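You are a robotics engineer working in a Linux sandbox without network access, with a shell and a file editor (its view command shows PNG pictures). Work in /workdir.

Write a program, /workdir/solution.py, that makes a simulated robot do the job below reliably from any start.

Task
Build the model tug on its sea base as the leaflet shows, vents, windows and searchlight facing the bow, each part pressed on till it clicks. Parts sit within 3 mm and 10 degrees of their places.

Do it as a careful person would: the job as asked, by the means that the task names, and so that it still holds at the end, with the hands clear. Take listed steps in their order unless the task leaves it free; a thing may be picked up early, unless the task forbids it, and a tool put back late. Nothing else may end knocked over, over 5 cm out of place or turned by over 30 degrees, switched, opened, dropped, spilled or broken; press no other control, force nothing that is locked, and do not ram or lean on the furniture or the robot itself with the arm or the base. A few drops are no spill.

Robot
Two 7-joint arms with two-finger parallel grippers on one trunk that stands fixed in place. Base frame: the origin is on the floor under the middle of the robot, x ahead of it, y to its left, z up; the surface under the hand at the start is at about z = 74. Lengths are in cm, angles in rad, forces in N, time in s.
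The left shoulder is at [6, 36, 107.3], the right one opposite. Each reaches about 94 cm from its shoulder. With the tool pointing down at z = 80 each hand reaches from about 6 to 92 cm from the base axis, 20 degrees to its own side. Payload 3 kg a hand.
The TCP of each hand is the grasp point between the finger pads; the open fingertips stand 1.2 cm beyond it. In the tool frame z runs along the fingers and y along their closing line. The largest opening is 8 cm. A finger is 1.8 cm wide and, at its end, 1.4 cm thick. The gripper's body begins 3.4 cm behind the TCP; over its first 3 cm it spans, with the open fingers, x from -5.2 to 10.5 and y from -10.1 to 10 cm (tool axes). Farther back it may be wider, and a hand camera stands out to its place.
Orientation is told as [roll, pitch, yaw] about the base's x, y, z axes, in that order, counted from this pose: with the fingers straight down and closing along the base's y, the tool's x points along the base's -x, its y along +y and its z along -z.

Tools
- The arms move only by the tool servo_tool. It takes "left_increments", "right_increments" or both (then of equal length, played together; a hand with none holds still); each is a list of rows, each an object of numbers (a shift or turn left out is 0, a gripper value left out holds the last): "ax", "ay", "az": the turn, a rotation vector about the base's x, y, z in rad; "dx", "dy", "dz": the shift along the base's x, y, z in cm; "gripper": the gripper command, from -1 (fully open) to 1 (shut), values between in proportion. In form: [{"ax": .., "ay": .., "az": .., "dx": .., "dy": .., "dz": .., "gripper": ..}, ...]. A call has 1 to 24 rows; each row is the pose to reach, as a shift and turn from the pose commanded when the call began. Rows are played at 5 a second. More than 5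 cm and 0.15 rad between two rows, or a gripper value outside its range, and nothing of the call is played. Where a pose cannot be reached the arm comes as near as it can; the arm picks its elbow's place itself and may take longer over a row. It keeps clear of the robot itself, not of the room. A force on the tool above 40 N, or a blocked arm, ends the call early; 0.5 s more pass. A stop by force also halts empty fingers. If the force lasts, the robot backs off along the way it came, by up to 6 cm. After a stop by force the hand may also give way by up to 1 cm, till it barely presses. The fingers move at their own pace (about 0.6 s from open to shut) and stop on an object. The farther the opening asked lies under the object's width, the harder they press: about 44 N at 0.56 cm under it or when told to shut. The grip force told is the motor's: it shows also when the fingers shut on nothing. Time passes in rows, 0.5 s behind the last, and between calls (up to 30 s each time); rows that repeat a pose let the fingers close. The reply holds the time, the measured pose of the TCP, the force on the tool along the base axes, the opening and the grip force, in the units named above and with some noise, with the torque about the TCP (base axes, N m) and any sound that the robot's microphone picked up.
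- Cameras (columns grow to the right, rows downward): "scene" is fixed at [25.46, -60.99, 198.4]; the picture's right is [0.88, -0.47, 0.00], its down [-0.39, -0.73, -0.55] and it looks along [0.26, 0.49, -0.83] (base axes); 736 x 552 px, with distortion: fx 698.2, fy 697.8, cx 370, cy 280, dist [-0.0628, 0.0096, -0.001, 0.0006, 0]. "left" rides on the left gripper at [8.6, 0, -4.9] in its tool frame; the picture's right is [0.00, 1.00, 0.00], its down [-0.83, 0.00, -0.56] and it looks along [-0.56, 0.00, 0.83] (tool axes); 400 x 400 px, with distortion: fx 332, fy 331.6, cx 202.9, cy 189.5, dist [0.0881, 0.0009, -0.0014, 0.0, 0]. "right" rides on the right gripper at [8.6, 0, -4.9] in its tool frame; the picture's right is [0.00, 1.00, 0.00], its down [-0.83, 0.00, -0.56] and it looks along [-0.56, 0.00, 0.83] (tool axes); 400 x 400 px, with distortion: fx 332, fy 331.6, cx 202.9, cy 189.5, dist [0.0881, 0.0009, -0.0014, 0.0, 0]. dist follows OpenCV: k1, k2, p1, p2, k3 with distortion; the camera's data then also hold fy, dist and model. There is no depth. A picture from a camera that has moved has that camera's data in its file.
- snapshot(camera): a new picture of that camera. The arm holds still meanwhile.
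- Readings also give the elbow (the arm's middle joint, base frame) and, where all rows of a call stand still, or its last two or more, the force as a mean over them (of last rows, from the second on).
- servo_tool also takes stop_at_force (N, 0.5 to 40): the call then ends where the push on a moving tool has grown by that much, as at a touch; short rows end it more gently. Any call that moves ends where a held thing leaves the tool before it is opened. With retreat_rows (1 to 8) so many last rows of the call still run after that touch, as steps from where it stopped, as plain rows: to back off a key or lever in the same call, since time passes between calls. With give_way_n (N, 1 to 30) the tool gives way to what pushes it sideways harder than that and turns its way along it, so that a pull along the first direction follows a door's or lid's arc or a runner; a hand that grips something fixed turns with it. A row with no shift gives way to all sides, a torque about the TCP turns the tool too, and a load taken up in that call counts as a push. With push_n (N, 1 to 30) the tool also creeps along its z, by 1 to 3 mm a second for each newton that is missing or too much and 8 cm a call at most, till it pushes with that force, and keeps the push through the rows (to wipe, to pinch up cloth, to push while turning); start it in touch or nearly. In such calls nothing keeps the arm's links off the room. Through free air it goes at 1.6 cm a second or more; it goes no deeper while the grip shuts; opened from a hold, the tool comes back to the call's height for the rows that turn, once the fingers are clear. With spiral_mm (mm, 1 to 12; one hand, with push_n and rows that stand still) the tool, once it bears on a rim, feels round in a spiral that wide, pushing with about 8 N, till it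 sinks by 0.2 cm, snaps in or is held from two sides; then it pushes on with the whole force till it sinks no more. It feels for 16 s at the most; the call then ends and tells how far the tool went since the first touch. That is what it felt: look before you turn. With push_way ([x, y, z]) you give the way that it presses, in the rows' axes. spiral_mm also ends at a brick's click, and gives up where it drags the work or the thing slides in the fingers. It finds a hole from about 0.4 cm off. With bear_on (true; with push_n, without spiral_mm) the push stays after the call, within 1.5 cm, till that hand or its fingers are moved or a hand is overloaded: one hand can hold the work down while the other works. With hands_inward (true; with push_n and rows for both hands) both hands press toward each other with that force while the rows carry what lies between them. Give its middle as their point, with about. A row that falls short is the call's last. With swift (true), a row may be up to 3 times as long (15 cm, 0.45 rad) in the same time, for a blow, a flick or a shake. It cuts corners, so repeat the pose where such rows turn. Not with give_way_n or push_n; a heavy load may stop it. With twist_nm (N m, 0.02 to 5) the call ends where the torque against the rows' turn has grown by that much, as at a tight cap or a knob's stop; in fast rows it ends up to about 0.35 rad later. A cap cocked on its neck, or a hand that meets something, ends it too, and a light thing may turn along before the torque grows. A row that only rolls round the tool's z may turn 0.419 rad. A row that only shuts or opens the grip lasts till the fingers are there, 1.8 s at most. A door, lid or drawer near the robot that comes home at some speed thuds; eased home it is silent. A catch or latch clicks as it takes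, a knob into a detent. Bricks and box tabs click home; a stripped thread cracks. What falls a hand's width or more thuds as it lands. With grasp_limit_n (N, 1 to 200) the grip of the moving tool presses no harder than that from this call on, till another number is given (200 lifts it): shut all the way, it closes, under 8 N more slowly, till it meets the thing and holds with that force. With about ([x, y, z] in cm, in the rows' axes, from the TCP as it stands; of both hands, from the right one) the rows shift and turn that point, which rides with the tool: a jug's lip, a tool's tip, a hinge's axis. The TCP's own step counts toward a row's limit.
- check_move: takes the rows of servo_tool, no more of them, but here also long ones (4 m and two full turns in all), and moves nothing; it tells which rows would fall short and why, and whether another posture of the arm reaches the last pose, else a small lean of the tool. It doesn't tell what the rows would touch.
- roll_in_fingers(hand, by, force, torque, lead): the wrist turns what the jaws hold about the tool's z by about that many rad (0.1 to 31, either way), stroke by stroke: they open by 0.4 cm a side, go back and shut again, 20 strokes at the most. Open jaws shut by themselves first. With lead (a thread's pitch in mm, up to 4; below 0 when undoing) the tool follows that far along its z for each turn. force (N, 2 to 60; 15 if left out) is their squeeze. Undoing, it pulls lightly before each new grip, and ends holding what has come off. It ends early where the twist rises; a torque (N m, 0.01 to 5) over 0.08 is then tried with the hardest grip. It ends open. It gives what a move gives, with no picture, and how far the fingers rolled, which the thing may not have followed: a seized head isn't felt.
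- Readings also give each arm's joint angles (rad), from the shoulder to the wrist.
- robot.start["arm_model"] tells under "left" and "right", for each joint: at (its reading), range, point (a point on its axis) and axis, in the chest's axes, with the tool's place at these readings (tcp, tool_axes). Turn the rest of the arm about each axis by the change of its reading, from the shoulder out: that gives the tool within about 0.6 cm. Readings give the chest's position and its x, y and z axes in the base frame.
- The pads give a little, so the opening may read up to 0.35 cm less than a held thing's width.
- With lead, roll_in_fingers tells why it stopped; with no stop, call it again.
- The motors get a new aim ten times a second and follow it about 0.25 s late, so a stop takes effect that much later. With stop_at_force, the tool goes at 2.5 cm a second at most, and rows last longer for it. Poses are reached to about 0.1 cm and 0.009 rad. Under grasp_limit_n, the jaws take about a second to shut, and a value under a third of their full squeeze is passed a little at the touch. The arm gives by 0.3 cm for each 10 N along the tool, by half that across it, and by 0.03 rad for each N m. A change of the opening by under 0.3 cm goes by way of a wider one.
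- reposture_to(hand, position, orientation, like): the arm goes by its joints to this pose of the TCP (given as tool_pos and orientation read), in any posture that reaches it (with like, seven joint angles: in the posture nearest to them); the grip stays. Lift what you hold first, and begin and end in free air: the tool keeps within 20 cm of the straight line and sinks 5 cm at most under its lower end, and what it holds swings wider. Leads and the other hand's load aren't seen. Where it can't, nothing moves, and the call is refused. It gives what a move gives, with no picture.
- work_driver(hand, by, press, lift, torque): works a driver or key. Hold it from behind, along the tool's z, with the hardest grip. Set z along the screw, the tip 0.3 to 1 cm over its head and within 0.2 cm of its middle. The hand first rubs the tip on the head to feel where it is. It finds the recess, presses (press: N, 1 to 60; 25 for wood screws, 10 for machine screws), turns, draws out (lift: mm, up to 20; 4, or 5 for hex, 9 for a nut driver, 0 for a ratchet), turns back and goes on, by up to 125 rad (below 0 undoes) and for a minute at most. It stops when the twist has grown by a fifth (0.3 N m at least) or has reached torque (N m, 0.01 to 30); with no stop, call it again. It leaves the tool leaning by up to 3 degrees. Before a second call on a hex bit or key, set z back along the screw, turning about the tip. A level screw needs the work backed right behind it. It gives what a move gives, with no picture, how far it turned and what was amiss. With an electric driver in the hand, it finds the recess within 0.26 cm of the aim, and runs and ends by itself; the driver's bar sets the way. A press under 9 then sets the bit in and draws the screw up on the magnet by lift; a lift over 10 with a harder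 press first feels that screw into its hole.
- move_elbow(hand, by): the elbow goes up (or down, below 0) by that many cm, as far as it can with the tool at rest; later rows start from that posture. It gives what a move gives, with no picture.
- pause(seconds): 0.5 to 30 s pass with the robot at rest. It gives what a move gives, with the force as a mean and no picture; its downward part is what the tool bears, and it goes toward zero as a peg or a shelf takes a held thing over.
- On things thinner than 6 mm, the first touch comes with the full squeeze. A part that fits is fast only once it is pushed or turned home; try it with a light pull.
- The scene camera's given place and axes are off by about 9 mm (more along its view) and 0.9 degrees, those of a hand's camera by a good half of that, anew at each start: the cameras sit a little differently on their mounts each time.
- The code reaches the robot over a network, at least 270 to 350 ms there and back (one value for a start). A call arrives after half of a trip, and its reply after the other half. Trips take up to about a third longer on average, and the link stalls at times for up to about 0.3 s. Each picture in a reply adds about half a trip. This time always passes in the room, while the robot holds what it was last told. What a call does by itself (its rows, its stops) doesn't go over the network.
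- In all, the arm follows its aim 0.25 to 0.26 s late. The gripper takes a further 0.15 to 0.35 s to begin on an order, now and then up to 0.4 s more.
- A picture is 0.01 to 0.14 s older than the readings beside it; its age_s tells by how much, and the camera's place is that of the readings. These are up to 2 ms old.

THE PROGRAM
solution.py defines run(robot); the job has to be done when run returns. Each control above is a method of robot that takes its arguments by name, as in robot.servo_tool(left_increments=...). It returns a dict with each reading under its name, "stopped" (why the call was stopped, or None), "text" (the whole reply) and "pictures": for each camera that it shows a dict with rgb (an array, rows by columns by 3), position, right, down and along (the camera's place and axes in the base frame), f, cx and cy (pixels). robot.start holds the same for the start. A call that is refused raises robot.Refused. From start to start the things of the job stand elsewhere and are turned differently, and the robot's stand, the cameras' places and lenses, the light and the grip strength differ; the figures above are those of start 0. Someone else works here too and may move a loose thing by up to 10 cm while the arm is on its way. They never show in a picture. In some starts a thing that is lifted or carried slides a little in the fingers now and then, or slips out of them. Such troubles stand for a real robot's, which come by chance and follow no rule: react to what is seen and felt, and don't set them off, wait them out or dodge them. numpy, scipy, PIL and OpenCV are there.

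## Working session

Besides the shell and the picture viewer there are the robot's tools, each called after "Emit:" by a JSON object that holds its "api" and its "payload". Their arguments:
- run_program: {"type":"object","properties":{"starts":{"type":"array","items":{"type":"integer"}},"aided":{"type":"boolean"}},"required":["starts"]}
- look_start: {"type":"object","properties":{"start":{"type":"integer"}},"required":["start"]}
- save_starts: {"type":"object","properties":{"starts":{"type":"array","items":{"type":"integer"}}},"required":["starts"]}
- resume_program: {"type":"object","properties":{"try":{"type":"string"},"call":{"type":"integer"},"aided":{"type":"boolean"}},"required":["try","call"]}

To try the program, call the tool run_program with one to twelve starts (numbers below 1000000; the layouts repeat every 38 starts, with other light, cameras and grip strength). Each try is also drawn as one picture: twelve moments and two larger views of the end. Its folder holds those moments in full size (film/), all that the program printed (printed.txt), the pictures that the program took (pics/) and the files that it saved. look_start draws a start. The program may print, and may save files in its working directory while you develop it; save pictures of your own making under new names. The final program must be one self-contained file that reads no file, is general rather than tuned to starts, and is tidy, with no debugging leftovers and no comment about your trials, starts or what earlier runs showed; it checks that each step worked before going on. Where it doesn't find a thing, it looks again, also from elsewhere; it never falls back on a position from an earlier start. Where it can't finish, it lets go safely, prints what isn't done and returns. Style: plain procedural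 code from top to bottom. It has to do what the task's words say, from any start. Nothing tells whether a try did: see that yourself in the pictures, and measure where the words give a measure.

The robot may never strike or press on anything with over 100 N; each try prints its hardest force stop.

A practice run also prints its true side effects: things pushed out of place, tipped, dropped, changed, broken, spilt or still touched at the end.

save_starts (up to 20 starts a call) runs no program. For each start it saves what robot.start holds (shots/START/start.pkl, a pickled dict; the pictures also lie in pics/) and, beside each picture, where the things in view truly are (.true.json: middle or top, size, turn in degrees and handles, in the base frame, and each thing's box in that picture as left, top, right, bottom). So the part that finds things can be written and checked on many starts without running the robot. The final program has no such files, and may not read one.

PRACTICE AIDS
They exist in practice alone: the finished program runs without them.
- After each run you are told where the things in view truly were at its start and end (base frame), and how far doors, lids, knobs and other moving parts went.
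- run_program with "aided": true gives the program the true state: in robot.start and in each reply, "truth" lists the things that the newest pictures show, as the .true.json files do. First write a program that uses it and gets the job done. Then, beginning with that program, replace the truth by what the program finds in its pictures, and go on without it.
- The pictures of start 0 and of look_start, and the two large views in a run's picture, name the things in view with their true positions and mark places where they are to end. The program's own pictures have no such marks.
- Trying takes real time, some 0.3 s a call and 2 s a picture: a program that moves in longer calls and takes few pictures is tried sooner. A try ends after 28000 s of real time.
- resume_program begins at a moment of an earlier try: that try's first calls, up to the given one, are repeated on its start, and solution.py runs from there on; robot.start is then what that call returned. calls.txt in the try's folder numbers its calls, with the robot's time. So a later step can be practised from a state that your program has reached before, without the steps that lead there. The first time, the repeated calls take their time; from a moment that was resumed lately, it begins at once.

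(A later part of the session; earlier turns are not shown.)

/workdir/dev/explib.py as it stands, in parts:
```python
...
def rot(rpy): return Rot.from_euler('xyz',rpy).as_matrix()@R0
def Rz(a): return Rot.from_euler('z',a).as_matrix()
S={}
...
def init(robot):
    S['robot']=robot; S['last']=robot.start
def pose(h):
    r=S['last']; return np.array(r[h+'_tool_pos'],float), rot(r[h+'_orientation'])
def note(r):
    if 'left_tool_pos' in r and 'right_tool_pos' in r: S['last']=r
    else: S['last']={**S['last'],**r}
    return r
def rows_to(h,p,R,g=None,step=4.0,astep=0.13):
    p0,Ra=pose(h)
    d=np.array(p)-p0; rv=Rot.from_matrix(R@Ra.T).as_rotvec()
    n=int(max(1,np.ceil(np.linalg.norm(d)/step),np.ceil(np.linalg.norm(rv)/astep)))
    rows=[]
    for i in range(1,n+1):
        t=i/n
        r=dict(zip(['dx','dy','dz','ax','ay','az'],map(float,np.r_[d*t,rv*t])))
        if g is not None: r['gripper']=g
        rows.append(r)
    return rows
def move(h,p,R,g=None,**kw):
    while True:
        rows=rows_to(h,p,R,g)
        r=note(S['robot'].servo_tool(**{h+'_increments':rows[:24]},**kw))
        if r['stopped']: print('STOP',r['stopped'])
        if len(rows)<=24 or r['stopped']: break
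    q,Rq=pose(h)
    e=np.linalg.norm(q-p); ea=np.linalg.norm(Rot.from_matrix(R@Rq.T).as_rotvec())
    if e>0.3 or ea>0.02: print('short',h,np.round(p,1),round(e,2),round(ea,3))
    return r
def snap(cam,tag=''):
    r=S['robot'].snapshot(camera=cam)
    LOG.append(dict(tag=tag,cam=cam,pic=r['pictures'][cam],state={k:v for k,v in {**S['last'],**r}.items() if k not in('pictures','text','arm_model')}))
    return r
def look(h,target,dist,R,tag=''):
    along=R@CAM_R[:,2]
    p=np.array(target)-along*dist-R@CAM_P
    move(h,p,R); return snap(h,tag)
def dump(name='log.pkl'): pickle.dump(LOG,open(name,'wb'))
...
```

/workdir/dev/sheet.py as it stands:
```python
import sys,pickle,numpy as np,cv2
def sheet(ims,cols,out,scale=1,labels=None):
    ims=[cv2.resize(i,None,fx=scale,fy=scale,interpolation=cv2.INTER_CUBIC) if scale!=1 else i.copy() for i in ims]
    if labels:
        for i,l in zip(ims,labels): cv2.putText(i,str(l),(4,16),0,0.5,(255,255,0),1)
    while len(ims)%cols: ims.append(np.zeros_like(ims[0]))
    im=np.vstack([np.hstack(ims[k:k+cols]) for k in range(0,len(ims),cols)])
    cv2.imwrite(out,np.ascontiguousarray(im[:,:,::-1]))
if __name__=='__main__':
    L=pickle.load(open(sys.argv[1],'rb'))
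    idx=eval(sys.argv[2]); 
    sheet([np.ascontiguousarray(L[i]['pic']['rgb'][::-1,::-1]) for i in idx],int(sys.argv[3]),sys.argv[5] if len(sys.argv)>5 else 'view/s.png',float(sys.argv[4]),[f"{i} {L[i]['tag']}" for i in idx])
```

View /workdir/view/s.png

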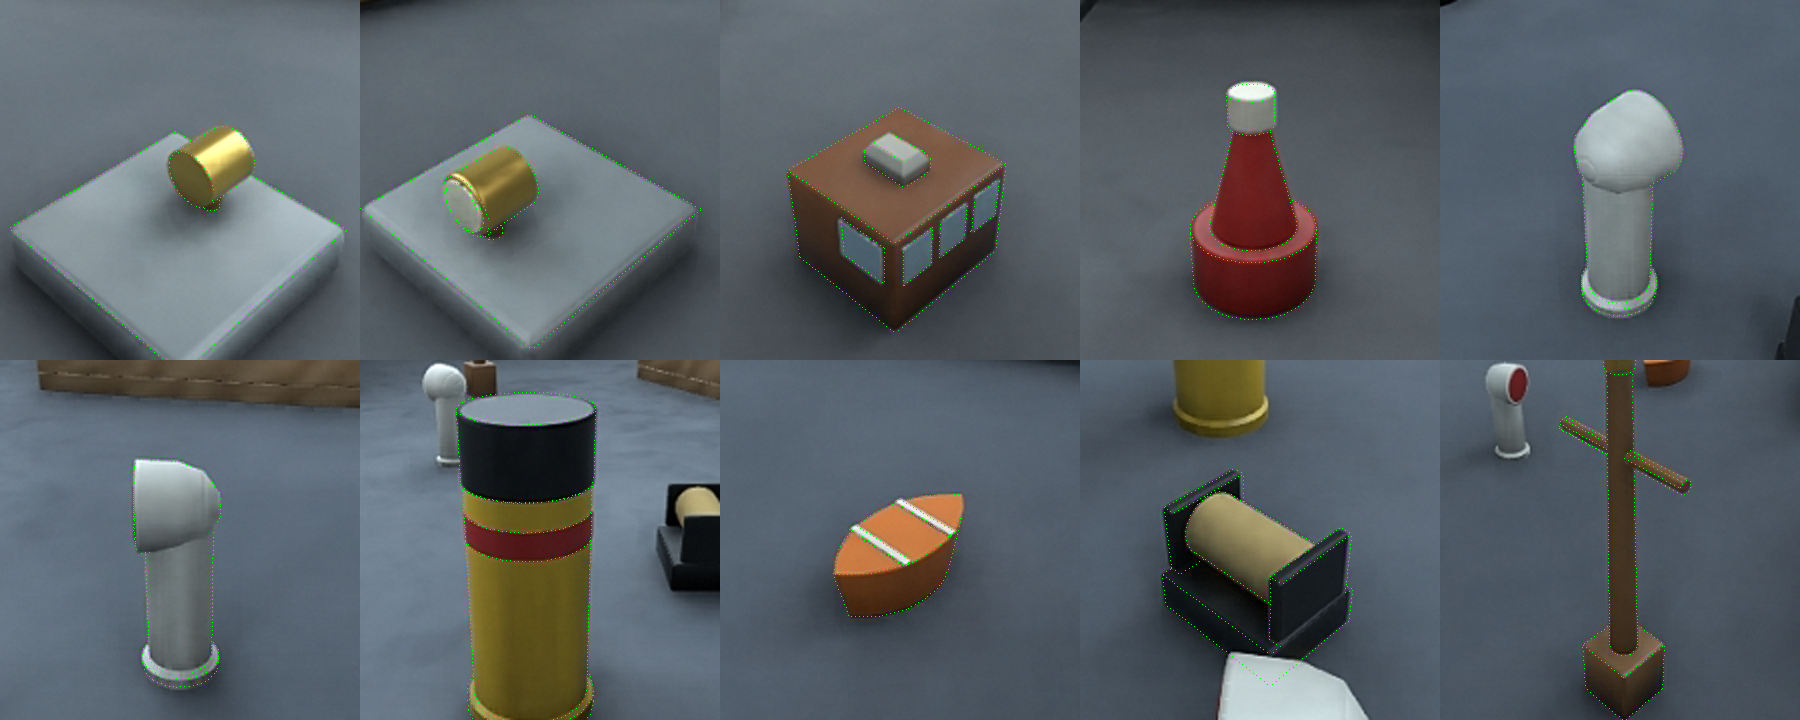

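View /workdir/view/s2.png

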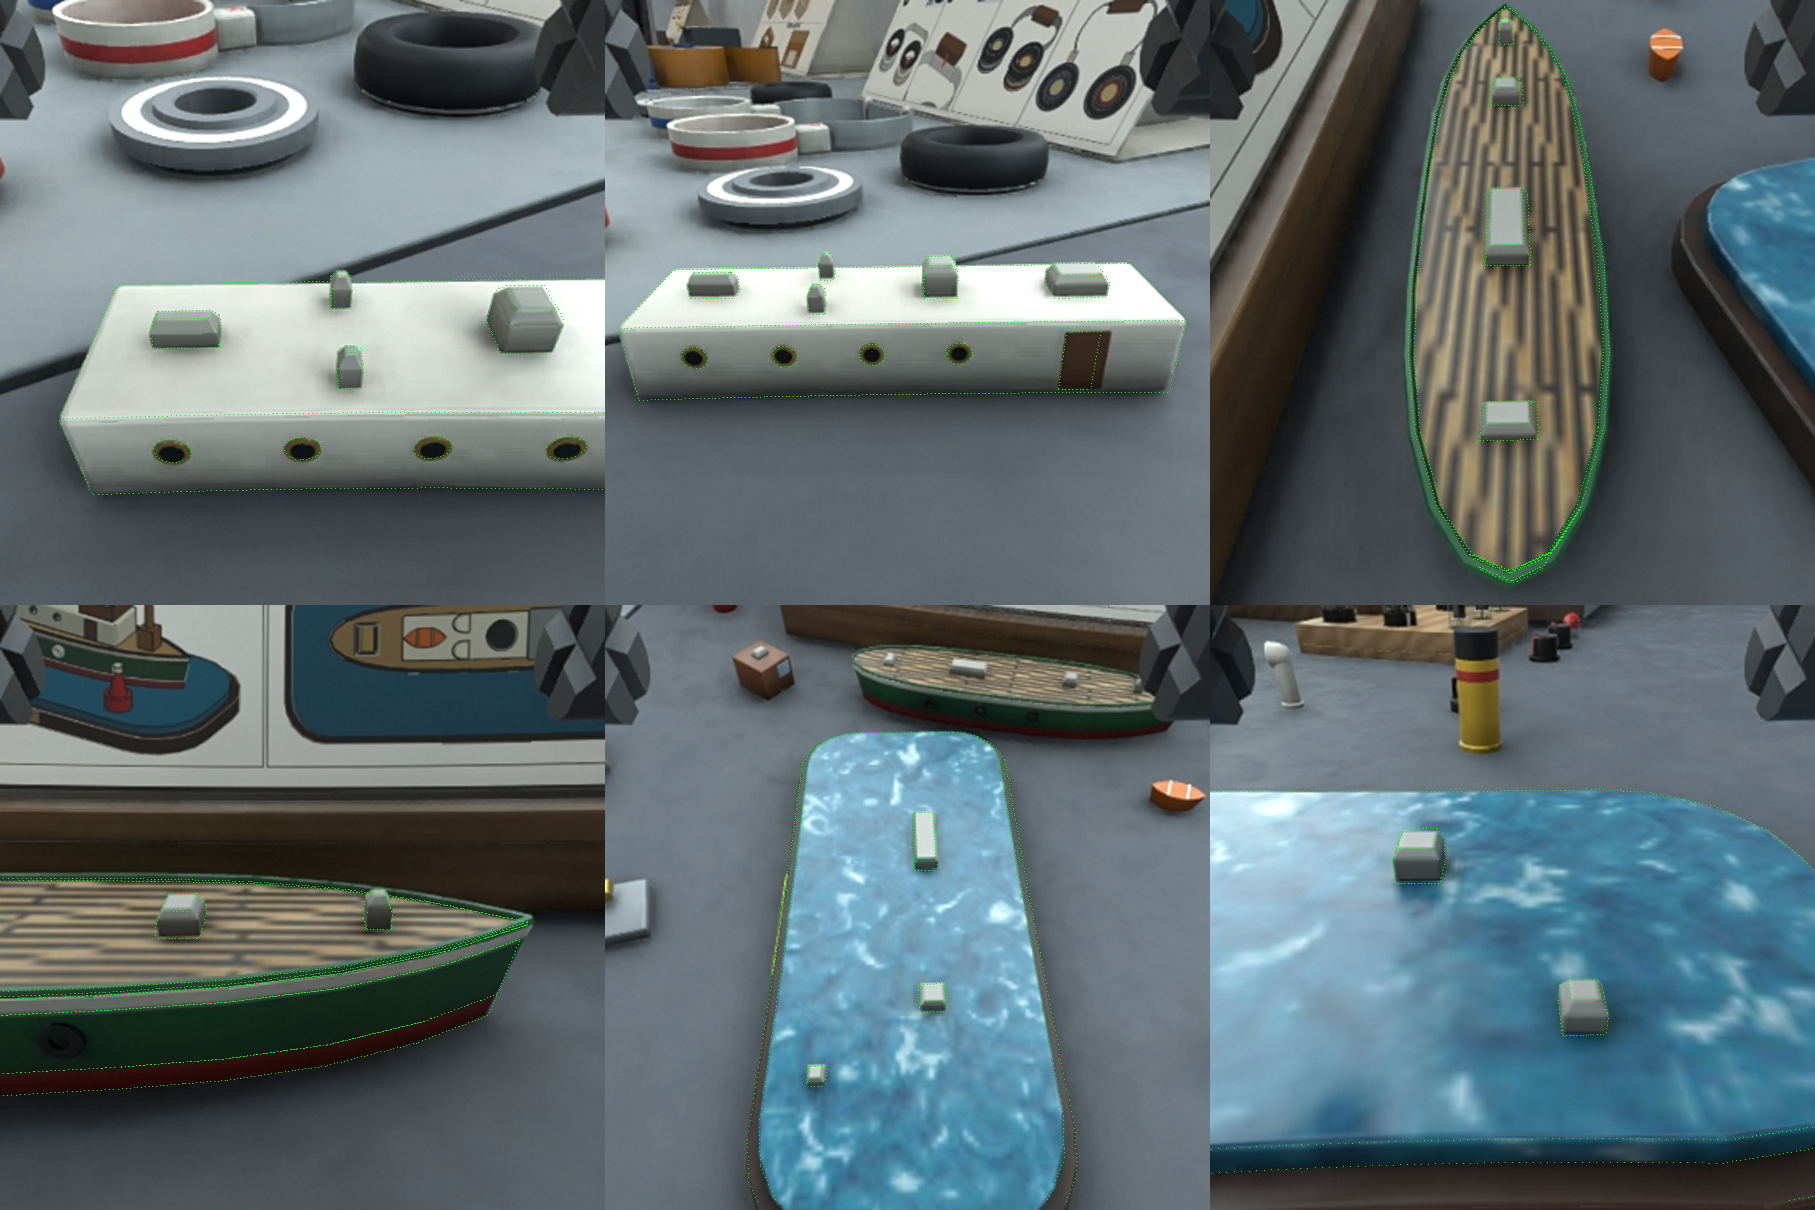

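```bash
cd /workdir; cat > dev/e4.py <<'E'
def brief(tag,r,h):
    extra=[l for l in r['text'].split('\n') if not l.startswith(('left','right','time','chest'))]
    print(tag,'t',r.get('time_s'),r[h+'_tool_pos'],r[h+'_orientation'],'F',r[h+'_wrist_force'],'T',r[h+'_torque'],'w',r[h+'_gripper_width'],r[h+'_gripper_force'],extra)
def G(w): return float(np.clip(1-w/4,-1,1))
YAW={'left':0.0,'right':0.0}
def go(h,p,yaw,tilt=(0,0,0),g=None):
    # yaw in degrees, unwrapped
    T=Rot.from_rotvec(np.radians(tilt)).as_matrix()
    if abs(yaw-YAW[h])>150:
        move(h,(pose(h)[0]+p)/2,T@rot([0,0,np.radians((yaw+YAW[h])/2)]),g)
    YAW[h]=yaw
    return move(h,np.array(p,float),T@rot([0,0,np.radians(yaw)]),g)
def hold(h,n=2,**kw): return note(S['robot'].servo_tool(**{h+'_increments':[dict(kw)]*n}))
def tr(name,cam):
    r=snap(cam,'tr '+name)
    print('   truth',[(t['centre'],t['yaw'],t['tilt'],t['foot_top_z']) for t in r['truth'] if t['name']==name])
def pick(h,name,xy,z,yaw,w,tilt=(0,0,0)):
    p0,_=pose(h)
    if p0[2]<90: go(h,[p0[0],p0[1],92],YAW[h])
    ax=Rot.from_rotvec(np.radians(tilt)).as_matrix()[:,2]
    p=np.array([*xy,z])
    go(h,p+ax*14,yaw,tilt,G(w)); go(h,p+ax*3,yaw,tilt); brief('down',go(h,p,yaw,tilt),h); hold(h); snap(h,'open '+name)
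    brief('shut '+name,hold(h,3,gripper=1),h); tr(name,h)
    brief('lift',go(h,p+ax*3+[0,0,9],yaw,tilt),h); hold(h); tr(name,h)
def show(h,name,d):
    o='right' if h=='left' else 'left'; s=1 if h=='left' else -1
    go(h,[50,s*14,104],0)
    move(h,[50,s*12,104],rot([-s*np.pi/2,0,0]))
    go(o,[45,-s*35,104],0)
    R=Rz(s*np.pi/2)@rot([0,-0.97,0])
    look(o,[50,s*(12-2),104],d+2,R,'under '+name); hold(o); snap(o,'under '+name)
    move(o,[45,-s*35,104],R); go(o,[35,-s*45,106],0)
    go(h,[50,s*14,104],0)
def place(h,name,xy,z,yaw,w,tilt=(0,0,0),push=15):
    p=np.array([*xy,z])
    go(h,[*xy,max(z+8,92)],yaw,tilt); go(h,p+[0,0,3],yaw,tilt); hold(h); tr(name,h); go(h,p+[0,0,1.3],yaw,tilt); brief('above',hold(h),h);  snap(h,'above '+name)
    print('   want',np.round(p,2))
    for k in range(4):
        r=note(S['robot'].servo_tool(**{h+'_increments':[dict(dz=-0.25*(i+1)) for i in range(8)]},stop_at_force=[3,6,10,10][k])); brief('touch',r,h)
        if 'click' in r['text']: break
    tr(name,h)
    if 'click' not in r['text']:
        r=note(S['robot'].servo_tool(**{h+'_increments':[{}]*4},push_n=25,spiral_mm=3,push_way=[0,0,-1])); brief('spiral',r,h); tr(name,h)
    brief('open',hold(h,3,gripper=G(w)),h)
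    q,R=pose(h); move(h,q+[0,0,7],R); hold(h); tr(name,h)
BY=np.radians(-163.66); BC=np.array([54.68,5.3])
def on(x,y): return BC+Rz(BY)[:2,:2]@[x,y]
def run(robot):
    init(robot)
    try:
        go('right',[35,-45,106],0)
        pick('left','model hull',(77.45,3.0),76.65,-88,7.2,(0,-15,0))
        show('left','model hull',22)
        t=Rz(np.radians(-75.6))@[0,-15,0]
        place('left','model hull',on(0,1.2),76.65+2.4,-163.66,7.5,t)
        pick('left','deckhouse',(57.6,34.85),75.5,-27.7,5.2)
        show('left','deckhouse',14)
        place('left','deckhouse',on(0,1.2),75.5+5.4,-163.66,5)
    finally: dump()
E
cat dev/explib.py dev/e4.py > solution.py
```

```text
(no output)
```

Emit:
{"api": "run_program", "payload": {"starts": [13], "aided": true}}

```text
start 13: the program ran to its end; ended at 146 s after 80 calls; force stops 1, the hardest at 40 N; side effects: none; picture: runs/006_start13/film.png
truly, at the start (base frame, cm): model sea base middle [54.7, 5.3, 75.6], turned -164.0 degrees; model hull middle [77.5, 3.0, 76.0], turned -88.0 degrees; deckhouse middle [57.6, 34.8, 75.5], turned -28.0 degrees; wheelhouse middle [75.9, 23.5, 75.5], turned -23.0 degrees; wheelhouse roof middle [51.2, 22.4, 75.1], turned 30.0 degrees; cowl vent middle [58.3, -25.5, 75.9], turned -170.0 degrees; cowl vent middle [69.0, -19.1, 75.9], turned 14.0 degrees; model smokestack middle [54.0, -14.6, 76.9], turned -29.0 degrees; lifeboat middle [69.8, -9.7, 74.6], turned 84.0 degrees; model winch middle [56.7, -21.2, 75.0], turned 60.0 degrees; model mast middle [80.1, -25.3, 78.8], turned 85.0 degrees; model buoy middle [86.5, 32.4, 75.9], turned 111.0 degrees; black-based power valve middle [70.1, -39.1, 79.6], turned -125.0 degrees; small green-based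 valve middle [64.1, -39.1, 77.5], turned -110.0 degrees; black-based power valve middle [76.5, -39.1, 79.6], turned -65.0 degrees; model leaflet middle [94.0, 2.4, 91.3], turned -90.0 degrees
truly, at the end (base frame, cm): model sea base middle [54.7, 5.2, 75.6], turned -164.0 degrees; model hull middle [55.1, 4.1, 78.4], turned -164.0 degrees; deckhouse middle [59.7, 29.4, 75.5], turned -30.0 degrees; wheelhouse middle [75.9, 23.5, 75.5], turned -23.0 degrees; wheelhouse roof middle [51.2, 22.4, 75.1], turned 30.0 degrees; cowl vent middle [58.3, -25.5, 75.9], turned -170.0 degrees; cowl vent middle [69.0, -19.1, 75.9], turned 14.0 degrees; model smokestack middle [54.0, -14.6, 76.9], turned -29.0 degrees; lifeboat middle [69.8, -9.7, 74.6], turned 84.0 degrees; model winch middle [56.7, -21.2, 75.0], turned 60.0 degrees; model mast middle [80.1, -25.3, 78.8], turned 85.0 degrees; model buoy middle [86.5, 32.4, 75.9], turned 111.0 degrees; pointer knob middle [56.2, -46.6, 75.0], turned -115.0 degrees; pointer knob middle [56.2, -40.0, 75.0], turned -55.0 degrees; pilot lens middle [56.2, -52.8, 75.1], turned 90.0 degrees; model leaflet middle [94.0, 2.4, 91.3], turned -90.0 degrees
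77.9 [57.81, 34.92, 78.0] [0.005, 0.002, -0.489] F [0.3, 0.1, 0.7] T [0.02, -0.03, -0.01] w 0.0 23.3 ['stops so far: 1, the hardest at 40 N']
   truth [([59.7, 29.4, 75.5], -30.0, 0, [74.0, 77.1])]
lift t 79.8 [57.54, 34.9, 87.34] [0.003, 0.005, -0.482] F [-0.1, 0.4, -0.1] T [-0.03, 0.01, 0.0] w 0.0 23.2 ['stops so far: 1, the hardest at 40 N']
   truth [([59.7, 29.4, 75.5], -30.0, 0, [74.0, 77.1])]
short left [ 50.  14. 104.] 0.35 0.009
   truth [([59.7, 29.4, 75.5], -30.0, 0, [74.0, 77.1])]
above t 115.6 [55.04, 4.15, 82.25] [0.0, -0.005, -2.857] F [-0.5, 0.0, 0.7] T [0.02, 0.01, -0.02] w 0.0 22.7 ['stops so far: 1, the hardest at 40 N']
   want [55.02  4.15 80.9 ]
touch t 118.6 [55.07, 4.22, 80.67] [0.0, -0.005, -2.857] F [0.8, -0.9, 0.0] T [-0.01, 0.05, -0.03] w 0.0 22.9 ['stops so far: 1, the hardest at 40 N', "stopped in row 8 (left hand): the force on the tool changed by as much as was asked; the commanded pose now lies on the row's line, as far along as the tool got"]
touch t 119.8 [55.06, 4.21, 80.67] [0.0, -0.005, -2.857] F [-0.6, 1.1, -0.2] T [-0.01, 0.0, -0.03] w 0.0 22.4 ['stops so far: 1, the hardest at 40 N', "stopped in row 3 (left hand): the force on the tool changed by as much as was asked; the commanded pose now lies on the row's line, as far along as the tool got"]
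touch t 121.3 [55.06, 4.21, 80.67] [0.0, -0.005, -2.857] F [0.6, 0.6, 0.9] T [0.0, 0.0, 0.02] w 0.0 22.9 ['stops so far: 1, the hardest at 40 N', "stopped in row 3 (left hand): the force on the tool changed by as much as was asked; the commanded pose now lies on the row's line, as far along as the tool got"]
touch t 122.7 [55.06, 4.21, 80.67] [0.0, -0.003, -2.857] F [-0.1, -0.4, 0.2] T [0.0, 0.01, -0.01] w 0.0 22.1 ['stops so far: 1, the hardest at 40 N', "stopped in row 3 (left hand): the force on the tool changed by as much as was asked; the commanded pose now lies on the row's line, as far along as the tool got"]
   truth [([59.7, 29.4, 75.5], -30.0, 0, [74.0, 77.1])]
spiral t 140.4 [54.54, 4.29, 80.66] [0.002, 0.002, -2.826] F [-1.2, -0.1, 7.1] T [-0.02, 0.07, -0.04] w 0.0 22.8 ['the left tool went since the first touch: [-0.53, 0.07, 0.0]', 'stops so far: 1, the hardest at 40 N']
   truth [([59.7, 29.4, 75.5], -30.0, 0, [74.0, 77.1])]
open t 143.2 [54.52, 4.3, 80.67] [0.0, 0.0, -2.824] F [-0.1, 0.2, 0.1] T [-0.02, 0.03, 0.01] w 4.97 0.1 ['stops so far: 1, the hardest at 40 N']
short left [54.5  4.3 87.7] 0.43 0.009
   truth [([59.7, 29.4, 75.5], -30.0, 0, [74.0, 77.1])]
```

```bash
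cd /workdir; head -32 runs/006_start13/printed.txt | cut -c1-330; python3 -c "
import pickle
L=pickle.load(open('runs/006_start13/log.pkl','rb')); print([(i,l['tag']) for i,l in enumerate(L)])"; python3 dev/sheet.py runs/006_start13/log.pkl "[0,1,2,4,5,6,7,8]" 4 1
```

```text
down t 8.5 [77.52, 2.99, 76.87] [0.264, -0.009, -1.538] F [-0.3, 0.1, 2.1] T [0.05, 0.01, 0.02] w 7.19 0.0 []
shut model hull t 11.9 [77.5, 3.02, 76.63] [0.265, -0.012, -1.536] F [-1.0, 0.1, -0.3] T [0.13, 0.02, 0.0] w 5.75 30.5 []
   truth [([77.6, 3.0, 76.0], -88.0, 0, [74.0, 77.9])]
lift t 14.0 [76.8, 3.04, 88.31] [0.262, -0.01, -1.536] F [0.1, -0.5, -1.1] T [-0.01, 0.0, 0.04] w 5.75 30.2 []
   truth [([76.9, 3.1, 87.6], -88.0, 0, [85.6, 89.6])]
   truth [([55.0, 4.1, 81.2], -164.0, 0, [79.2, 83.3])]
above t 50.5 [55.03, 4.1, 80.33] [0.264, -0.014, -2.855] F [0.0, -1.1, -1.7] T [-0.01, 0.02, 0.0] w 5.74 29.8 []
   want [55.02  4.15 79.05]
touch t 52.5 [55.04, 4.11, 79.93] [0.264, -0.014, -2.855] F [0.3, 0.5, -1.4] T [-0.01, 0.0, 0.01] w 5.74 29.2 ["stopped in row 4 (left hand): the force on the tool changed by as much as was asked; the commanded pose now lies on the row's line, as far along as the tool got"]
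touch t 53.9 [55.03, 4.16, 79.74] [0.262, -0.015, -2.855] F [-0.6, 2.7, -1.5] T [0.06, 0.06, -0.04] w 5.74 29.8 ["stopped in row 3 (left hand): the force on the tool changed by as much as was asked; the commanded pose now lies on the row's line, as far along as the tool got"]
touch t 55.5 [55.02, 4.18, 79.72] [0.262, -0.014, -2.855] F [-0.2, 0.4, 0.3] T [0.04, -0.01, 0.03] w 5.74 29.5 ["stopped in row 3 (left hand): the force on the tool changed by as much as was asked; the commanded pose now lies on the row's line, as far along as the tool got"]
touch t 57.0 [55.01, 4.19, 79.65] [0.26, -0.016, -2.856] F [-1.4, 2.6, -2.7] T [0.05, 0.01, -0.04] w 5.74 30.2 ["stopped in row 4 (left hand): the force on the tool changed by as much as was asked; the commanded pose now lies on the row's line, as far along as the tool got"]
   truth [([55.1, 4.1, 79.0], -164.0, 0, [76.9, 81.0])]
spiral t 60.5 [55.01, 4.22, 79.04] [0.26, -0.009, -2.853] F [-1.1, 2.3, 0.3] T [0.02, 0.2, 0.08] w 5.74 28.9 ['the left tool went since the first touch: [-0.04, 0.01, -0.1]', 'heard: snap', 'stopped in row 4 (left hand): it sank and bears again, or is held from two sides; the commanded pose is now the measured one']
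   truth [([55.1, 4.1, 78.4], -164.0, 0, [76.4, 80.3])]
open t 62.7 [55.01, 4.22, 79.04] [0.26, -0.01, -2.853] F [-0.2, -0.8, -0.6] T [0.02, 0.01, 0.01] w 7.52 0.0 []
   truth [([55.1, 4.1, 78.4], -164.0, 0, [76.4, 80.3])]
STOP stopped in row 1 (left hand): the force on the tool passed its limit at 40 N (the readings are from after the stop); the commanded pose is now the measured one
short left [57.6 34.8 75.5] 2.52 0.007
down t 74.1 [57.84, 34.9, 78.01] [-0.002, 0.003, -0.489] F [-0.6, 0.8, 1.6] T [-0.07, 0.09, 0.01] w 5.22 0.0 ['stops so far: 1, the hardest at 40 N', 'stopped in row 1 (left hand): the force on the tool passed its limit at 40 N (the readings are from after the stop); the commanded pose is now the measured one']
shut deckhouse t 77.9 [57.81, 34.92, 78.0] [0.005, 0.002, -0.489] F [0.3, 0.1, 0.7] T [0.02, -0.03, -0.01] w 0.0 23.3 ['stops so far: 1, the hardest at 40 N']
   truth [([59.7, 29.4, 75.5], -30.0, 0, [74.0, 77.1])]
lift t 79.8 [57.54, 34.9, 87.34] [0.003, 0.005, -0.482] F [-0.1, 0.4, -0.1] T [-0.03, 0.01, 0.0] w 0.0 23.2 ['stops so far: 1, the hardest at 40 N']
   truth [([59.7, 29.4, 75.5], -30.0, 0, [74.0, 77.1])]
short left [ 50.  14. 104.] 0.35 0.009
   truth [([59.7, 29.4, 75.5], -30.0, 0, [74.0, 77.1])]
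above t 115.6 [55.04, 4.15, 82.25] [0.0, -0.005, -2.857] F [-0.5, 0.0, 0.7] T [0.02, 0.01, -0.02] w 0.0 22.7 ['stops so far: 1, the hardest at 40 N']
   want [55.02  4.15 80.9 ]
touch t 118.6 [55.07, 4.22, 80.67] [0.0, -0.005, -2.857] F [0.8, -0.9, 0.0] T [-0.01, 0.05, -0.03] w 0.0 22.9 ['stops so far: 1, the hardest at 40 N', "stopped in row 8 (left hand): the force on the tool changed by as much as was asked; the commanded pose now lies on the row's line, as far along as the tool got"]
touch t 119.8 [55.06, 4.21, 80.67] [0.0, -0.005, -2.857] F [-0.6, 1.1, -0.2] T [-0.01, 0.0, -0.03] w 0.0 22.4 ['stops so far: 1, the hardest at 40 N', "stopped in row 3 (left hand): the force on the tool changed by as much as was asked; the commanded pose now lies on the row's line, as far along as the tool got"]
touch t 121.3 [55.06, 4.21, 80.67] [0.0, -0.005, -2.857] F [0.6, 0.6, 0.9] T [0.0, 0.0, 0.02] w 0.0 22.9 ['stops so far: 1, the hardest at 40 N', "stopped in row 3 (left hand): the force on the tool changed by as much as was asked; the commanded pose now lies on the row's line, as far along as the tool got"]
touch t 122.7 [55.06, 4.21, 80.67] [0.0, -0.003, -2.857] F [-0.1, -0.4, 0.2] T [0.0, 0.01, -0.01] w 0.0 22.1 ['stops so far: 1, the hardest at 40 N', "stopped in row 3 (left hand): the force on the tool changed by as much as was asked; the commanded pose now lies on the row's line, as far along as the tool got"]
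[(0, 'open model hull'), (1, 'tr model hull'), (2, 'tr model hull'), (3, 'under model hull'), (4, 'under model hull'), (5, 'tr model hull'), (6, 'above model hull'), (7, 'tr model hull'), (8, 'tr model hull'), (9, 'tr model hull'), (10, 'open deckhouse'), (11, 'tr deckhouse'), (12, 'tr deckhouse'), (13, 'under deckhouse'), (14, 'under deckhouse'), (15, 'tr deckhouse'), (16, 'above deckhouse'), (17, 'tr deckhouse'), (18, 'tr deckhouse'), (19, 'tr deckhouse')]
```

View /workdir/view/s.png

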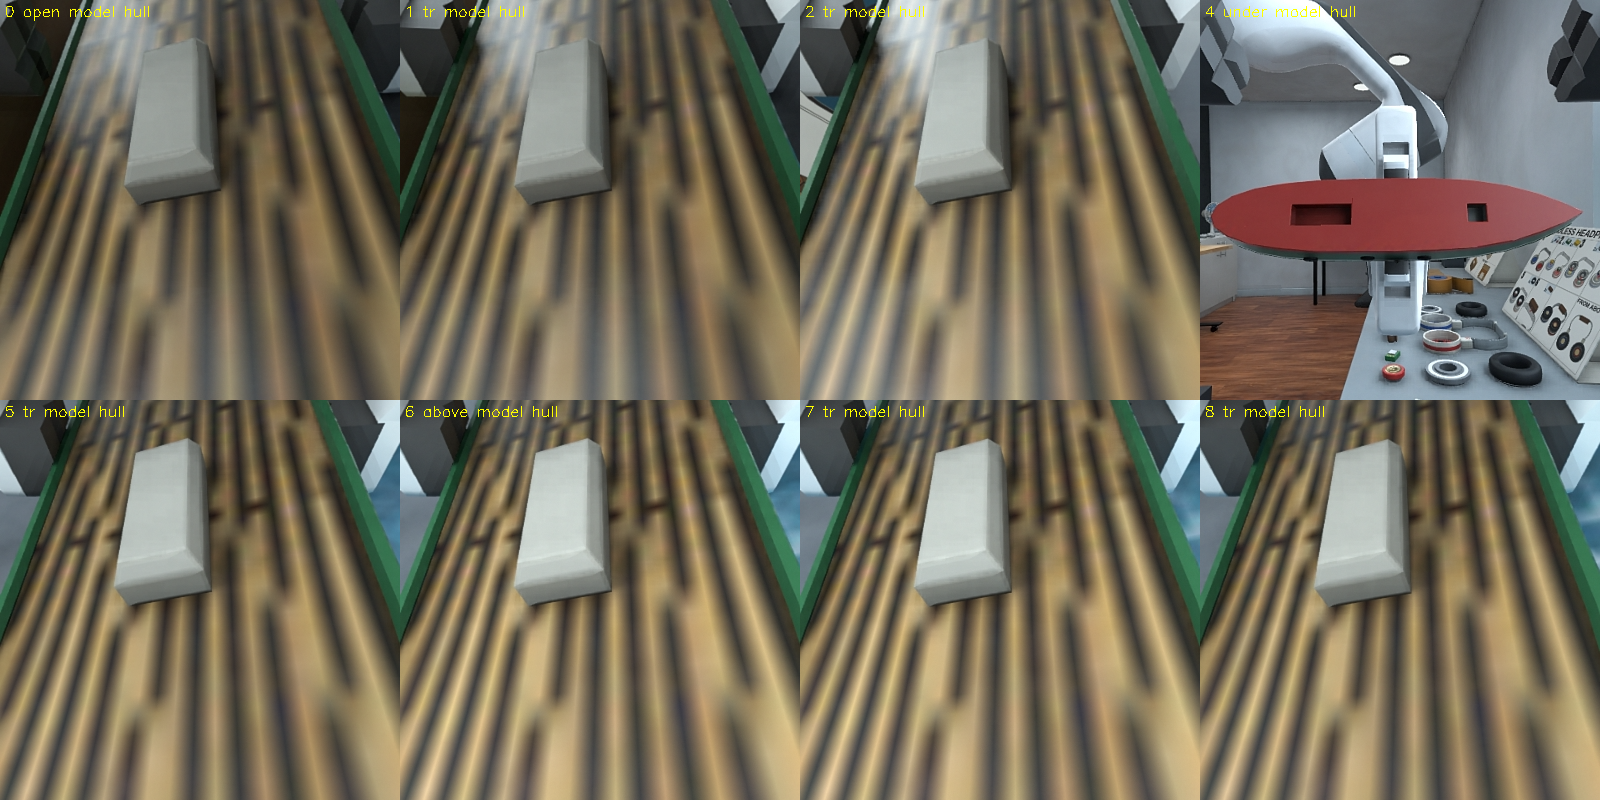

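```bash
cd /workdir; awk '$2>62 && $2<68' runs/006_start13/calls.txt; python3 - <<'E'
s=open('dev/explib.py').read()
s=s.replace("""def rows_to(h,p,R,g=None,step=4.0,astep=0.13):
    p0,Ra=pose(h)""","""def rows_to(h,p,R,g=None,step=4.0,astep=0.13):
    p0,Ra=S.get('cmd'+h) or pose(h)""")
s=s.replace("""        if r['stopped']: print('STOP',r['stopped'])
""","""        if r['stopped']: print('STOP',r['stopped'])
        S['cmd'+h]=(np.array(p,float),R) if len(rows)<=24 and not r['stopped'] else None
""")
s=s.replace("if e>0.3 or ea>0.02","if e>0.6 or ea>0.03")
open('dev/explib.py','w').write(s)
s=open('dev/e4.py').read()
s=s[:s.index('def pick(')]+'''
def now(name,h,near):
    r=snap(h,'find '+name)
    t=min([t for t in r['truth'] if t['name']==name],key=lambda t:np.hypot(*(np.array(t['centre'][:2])-near)))
    return np.array(t['centre'][:2]),t['yaw']
def pick(h,name,xy,z,yaw,dyaw,w,tilt=(0,0,0),off=(0,0)):
    p0,_=pose(h)
    if p0[2]<90: go(h,[p0[0],p0[1],92],YAW[h])
    ax=Rot.from_rotvec(np.radians(tilt)).as_matrix()[:,2]
    p=np.array([*xy,z])
    go(h,np.r_[p[:2],92],yaw+dyaw,tilt,G(w)); go(h,p+ax*7,yaw+dyaw,tilt); hold(h)
    xy,y2=now(name,h,xy); p=np.array([*(xy+off),z]); yaw+=(y2-yaw+180)%360-180
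    go(h,p+ax*4,yaw+dyaw,tilt); go(h,p,yaw+dyaw,tilt); brief('down',hold(h),h); snap(h,'open '+name)
    brief('shut '+name,hold(h,3,gripper=1),h); tr(name,h)
    go(h,p+ax*3+[0,0,9],yaw+dyaw,tilt); brief('lift',hold(h),h); tr(name,h)
def show(h,name,d):
    o='right' if h=='left' else 'left'; s=1 if h=='left' else -1
    go(h,[50,s*14,104],0)
    move(h,[50,s*12,104],rot([-s*np.pi/2,0,0]))
    R=Rz(s*np.pi/2)@rot([0,-0.97,0])
    move(o,[45,-s*30,104],R)
    look(o,[50,s*(12-2),104],d+2,R,'under '+name); hold(o); snap(o,'under '+name)
    move(o,[45,-s*40,104],R); YAW[o]=s*90
    go(h,[50,s*14,104],0)
def place(h,name,xy,z,yaw,w,tilt=(0,0,0),push=15,mode=0):
    p=np.array([*xy,z])
    go(h,[*xy,max(z+8,92)],yaw,tilt); go(h,p+[0,0,3],yaw,tilt); hold(h); tr(name,h); go(h,p+[0,0,1.3],yaw,tilt); brief('above',hold(h),h);  snap(h,'above '+name)
    print('   want',np.round(p,2))
    S['cmd'+h]=None
    if mode==0:
        r=note(S['robot'].servo_tool(**{h+'_increments':[{}]*4},push_n=push,spiral_mm=3,push_way=[0,0,-1])); brief('spiral',r,h); tr(name,h)
    else:
        for f in (4,8,12,16,20,25):
            r=note(S['robot'].servo_tool(**{h+'_increments':[{}]*6},push_n=f,push_way=[0,0,-1],bear_on=True)); brief(f'push{f}',r,h)
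            if 'snap' in r['text']: break
        tr(name,h)
    if 'snap' not in r['text']:
        r=note(S['robot'].servo_tool(**{h+'_increments':[{}]*4},push_n=28,spiral_mm=3,push_way=[0,0,-1])); brief('spiral2',r,h); tr(name,h)
    brief('open',hold(h,3,gripper=G(w)),h)
    q,R=pose(h); move(h,q+[0,0,9],R); hold(h); tr(name,h)
BY=np.radians(-163.66); BC=np.array([54.68,5.25])
def on(x,y): return BC+Rz(BY)[:2,:2]@[x,y]
def park(h): go(h,np.r_[pose(h)[0][:2],100],YAW[h]); go(h,[40,45 if h=='left' else -45,104],0)
def run(robot):
    init(robot); YAW['left']=-163
    try:
        pick('left','deckhouse',(57.6,34.85),75.5,-28,0,5.5)
        show('left','deckhouse',14)
        place('left','deckhouse',on(0.3,1.2),75.5+5.4,-163.66,5,mode=0,push=25)
        park('left')
    finally: dump()
'''
open('dev/e5.py','w').write(s)
s=s.replace("place('left','deckhouse',on(0.3,1.2),75.5+5.4,-163.66,5,mode=0,push=25)\n        park('left')\n","")
open('solution.py','w').write(open('dev/explib.py').read()+s.replace("        show('left','deckhouse',14)\n        ","        show('left','deckhouse',14)\n"))
E
tail -8 solution.py
```

```text
37 62.7 s servo_tool
38 63.9 s servo_tool
39 65.2 s servo_tool
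40 65.5 s snapshot
41 67.0 s servo_tool
def on(x,y): return BC+Rz(BY)[:2,:2]@[x,y]
def park(h): go(h,np.r_[pose(h)[0][:2],100],YAW[h]); go(h,[40,45 if h=='left' else -45,104],0)
def run(robot):
    init(robot); YAW['left']=-163
    try:
        pick('left','deckhouse',(57.6,34.85),75.5,-28,0,5.5)
        show('left','deckhouse',14)
    finally: dump()
```

Emit:
{"api": "resume_program", "payload": {"try": "runs/006_start13", "call": 39, "aided": true}}

```text
start 13: the program ran to its end; ended at 102 s after 23 calls; force stops 0; side effects: wj tug house is still touched; picture: runs/007_start13/film.png
truly, at the start (base frame, cm): model sea base middle [54.7, 5.3, 75.6], turned -164.0 degrees; model hull middle [77.5, 3.0, 76.0], turned -88.0 degrees; deckhouse middle [57.6, 34.8, 75.5], turned -28.0 degrees; wheelhouse middle [75.9, 23.5, 75.5], turned -23.0 degrees; wheelhouse roof middle [51.2, 22.4, 75.1], turned 30.0 degrees; cowl vent middle [58.3, -25.5, 75.9], turned -170.0 degrees; cowl vent middle [69.0, -19.1, 75.9], turned 14.0 degrees; model smokestack middle [54.0, -14.6, 76.9], turned -29.0 degrees; lifeboat middle [69.8, -9.7, 74.6], turned 84.0 degrees; model winch middle [56.7, -21.2, 75.0], turned 60.0 degrees; model mast middle [80.1, -25.3, 78.8], turned 85.0 degrees; model buoy middle [86.5, 32.4, 75.9], turned 111.0 degrees; black-based power valve middle [70.1, -39.1, 79.6], turned -125.0 degrees; small green-based valve middle [64.1, -39.1, 77.5], turned -110.0 degrees; black-based power valve middle [76.5, -39.1, 79.6], turned -65.0 degrees; model leaflet middle [94.0, 2.4, 91.3], turned -90.0 degrees
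truly, at the end (base frame, cm): model sea base middle [54.7, 5.2, 75.6], turned -164.0 degrees; model hull middle [55.0, 4.1, 78.4], turned -164.0 degrees; deckhouse middle [49.9, 14.0, 103.8], turned 0.0 degrees; wheelhouse middle [75.9, 23.5, 75.5], turned -23.0 degrees; wheelhouse roof middle [51.2, 22.4, 75.1], turned 30.0 degrees; cowl vent middle [58.3, -25.5, 75.9], turned -170.0 degrees; cowl vent middle [69.0, -19.1, 75.9], turned 14.0 degrees; model smokestack middle [54.0, -14.6, 76.9], turned -29.0 degrees; lifeboat middle [69.8, -9.7, 74.6], turned 84.0 degrees; model winch middle [56.7, -21.2, 75.0], turned 60.0 degrees; model mast middle [80.1, -25.3, 78.8], turned 85.0 degrees; model buoy middle [86.5, 32.4, 75.9], turned 111.0 degrees; pointer knob middle [56.2, -40.0, 75.0], turned -55.0 degrees; pointer knob middle [56.2, -46.6, 75.0], turned -115.0 degrees; small green-based valve middle [64.1, -39.1, 77.5], turned -110.0 degrees; small green-based valve middle [64.1, -45.5, 77.5], turned -60.0 degrees
down t 75.9 [59.84, 29.45, 75.74] [0.0, 0.003, -0.52] F [-0.1, -0.2, -0.5] T [0.0, 0.0, -0.03] w 5.48 0.0 []
shut deckhouse t 78.1 [59.87, 29.44, 75.74] [0.002, 0.002, -0.52] F [1.2, 0.6, 3.7] T [0.1, 0.16, -0.08] w 3.57 29.7 []
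   truth [([59.7, 29.5, 75.5], -30.0, 0, [74.0, 77.1])]
lift t 81.3 [59.79, 29.34, 87.72] [0.002, 0.003, -0.52] F [0.0, -1.2, -0.1] T [-0.01, -0.04, 0.01] w 3.57 29.8 []
   truth [([59.7, 29.4, 87.5], -30.0, 0, [86.0, 89.1])]
```

```bash
cd /workdir; d=$(ls -d runs/007*); tail -3 $d/calls.txt; python3 dev/sheet.py $d/log.pkl "[0,1,3,5]" 4 1.1
```

```text
60 95.5 s snapshot
61 98.7 s servo_tool
62 102.0 s servo_tool
```

View /workdir/view/s.png

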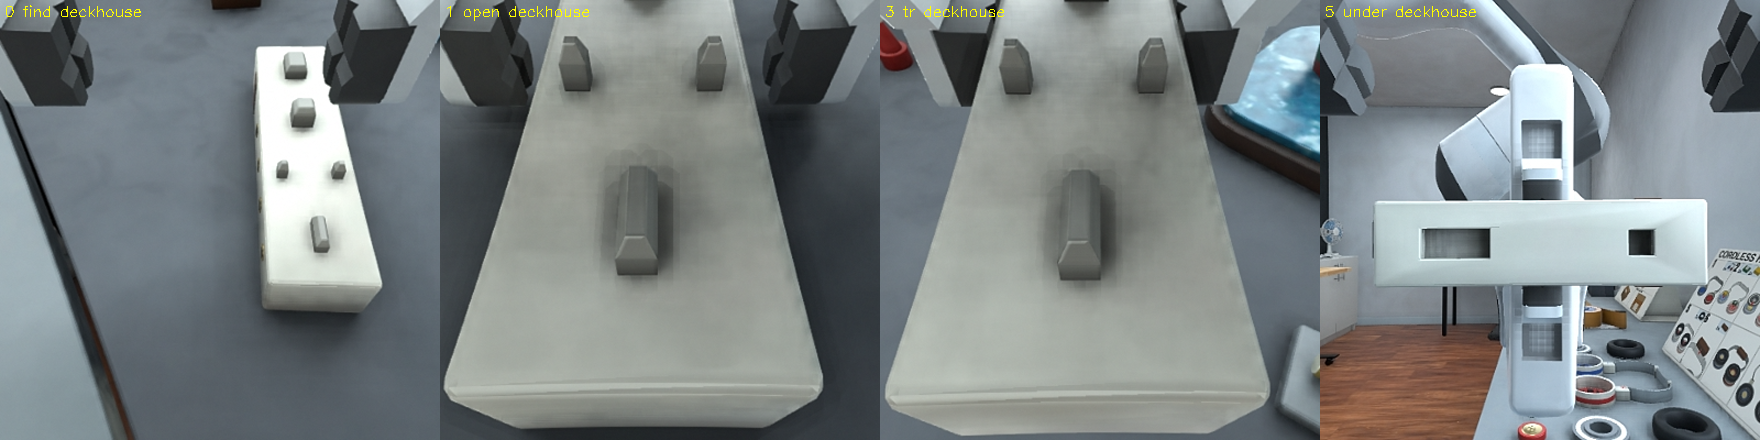

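```bash
cd /workdir; python3 - <<'E'
s=open('dev/e5.py').read()
s=s[:s.index('def run(')]
s=s.replace("def hold(h,n=2,**kw): return note(S['robot'].servo_tool(**{h+'_increments':[dict(kw)]*n}))","""def hold(h,n=2,**kw):
    r=note(S['robot'].servo_tool(**{h+'_increments':[dict(kw)]*n}))
    if not kw: S['cmd'+h]=None
    return r""")
s=s.replace("go(h,p+ax*4,yaw+dyaw,tilt); go","go(h,p+ax*3,yaw+dyaw,tilt); hold(h); go")
s=s.replace("if not l.startswith(('left','right','time','chest'))]","if not l.startswith(('left','right','time','chest','stops so'))]; extra=[e[:90] for e in extra]")
s+='''
def run(robot):
    init(robot); YAW['left']=0; YAW['right']=90
    try:
        hold('left'); hold('right'); park('right')
        place('left','deckhouse',on(0,1.2),75.74+5.4,-163.66,5,mode=1)
        park('left'); D=74+2.4+3+2.2
        pick('right','cowl vent',(58.3,-25.45),77.1,-170,90,3.2)
        show('right','cowl vent',12); park('left')
        place('right','cowl vent',on(-2.2,1.2+1.05),D+3.1,-73.66,2.6,mode=1)
        pick('right','cowl vent',(69,-19.1),77.1,14,-90,3.2)
        place('right','cowl vent',on(-2.2,1.2-1.05),D+3.1,106.34,2.6,mode=0,push=20)
        pick('right','lifeboat',(69.8,-9.7),75.4,84,0,3.2)
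        place('right','lifeboat',on(-5.1,1.2),D+1.4,16.34,2.8,mode=1)
        pick('right','model smokestack',(54,-14.6),78.2,-29,45.3,4)
        show('right','model smokestack',12); park('left')
        place('right','model smokestack',on(1,1.2),D+4.2,16.34,3.6,mode=1)
        park('right')
        pick('left','wheelhouse',(75.9,23.5),76,-23,0,5)
        show('left','wheelhouse',12); park('right')
        place('left','wheelhouse',on(4.7,1.2),D+2,-163.66,4.6,mode=1)
        pick('left','wheelhouse roof',(51.2,22.4),75.35,30,-180,5.6)
        show('left','wheelhouse roof',12); park('right')
        place('left','wheelhouse roof',on(4.7,1.2),D+2.6+1.35,16.34,5.2,mode=1)
        park('left')
        pick('right','model mast',(80.1,-25.3),82.0,85,-90,2.5)
        place('right','model mast',on(9.1,1.2),D-2.2+8,-73.66,1.6,mode=1)
        pick('right','model winch',(56.7,-21.2),75.5,60,0,4.2)
        place('right','model winch',on(-9.8,1.2),D-2.2+1.5,196.34,3.8,mode=1)
        park('right')
        pick('left','model buoy',(86.5,32.4),75.6,111,-111,4,(0,-15,0))
        show('left','model buoy',12); park('right')
        place('left','model buoy',on(9.2,-4.3),76.4+1.6,-73.66,3.6,Rz(np.radians(-73.66))@[0,-15,0],mode=1)
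        park('left')
    finally: dump()
'''
open('dev/e6.py','w').write(s)
E
cat dev/explib.py dev/e6.py > solution.py
```

```text
(no output)
```

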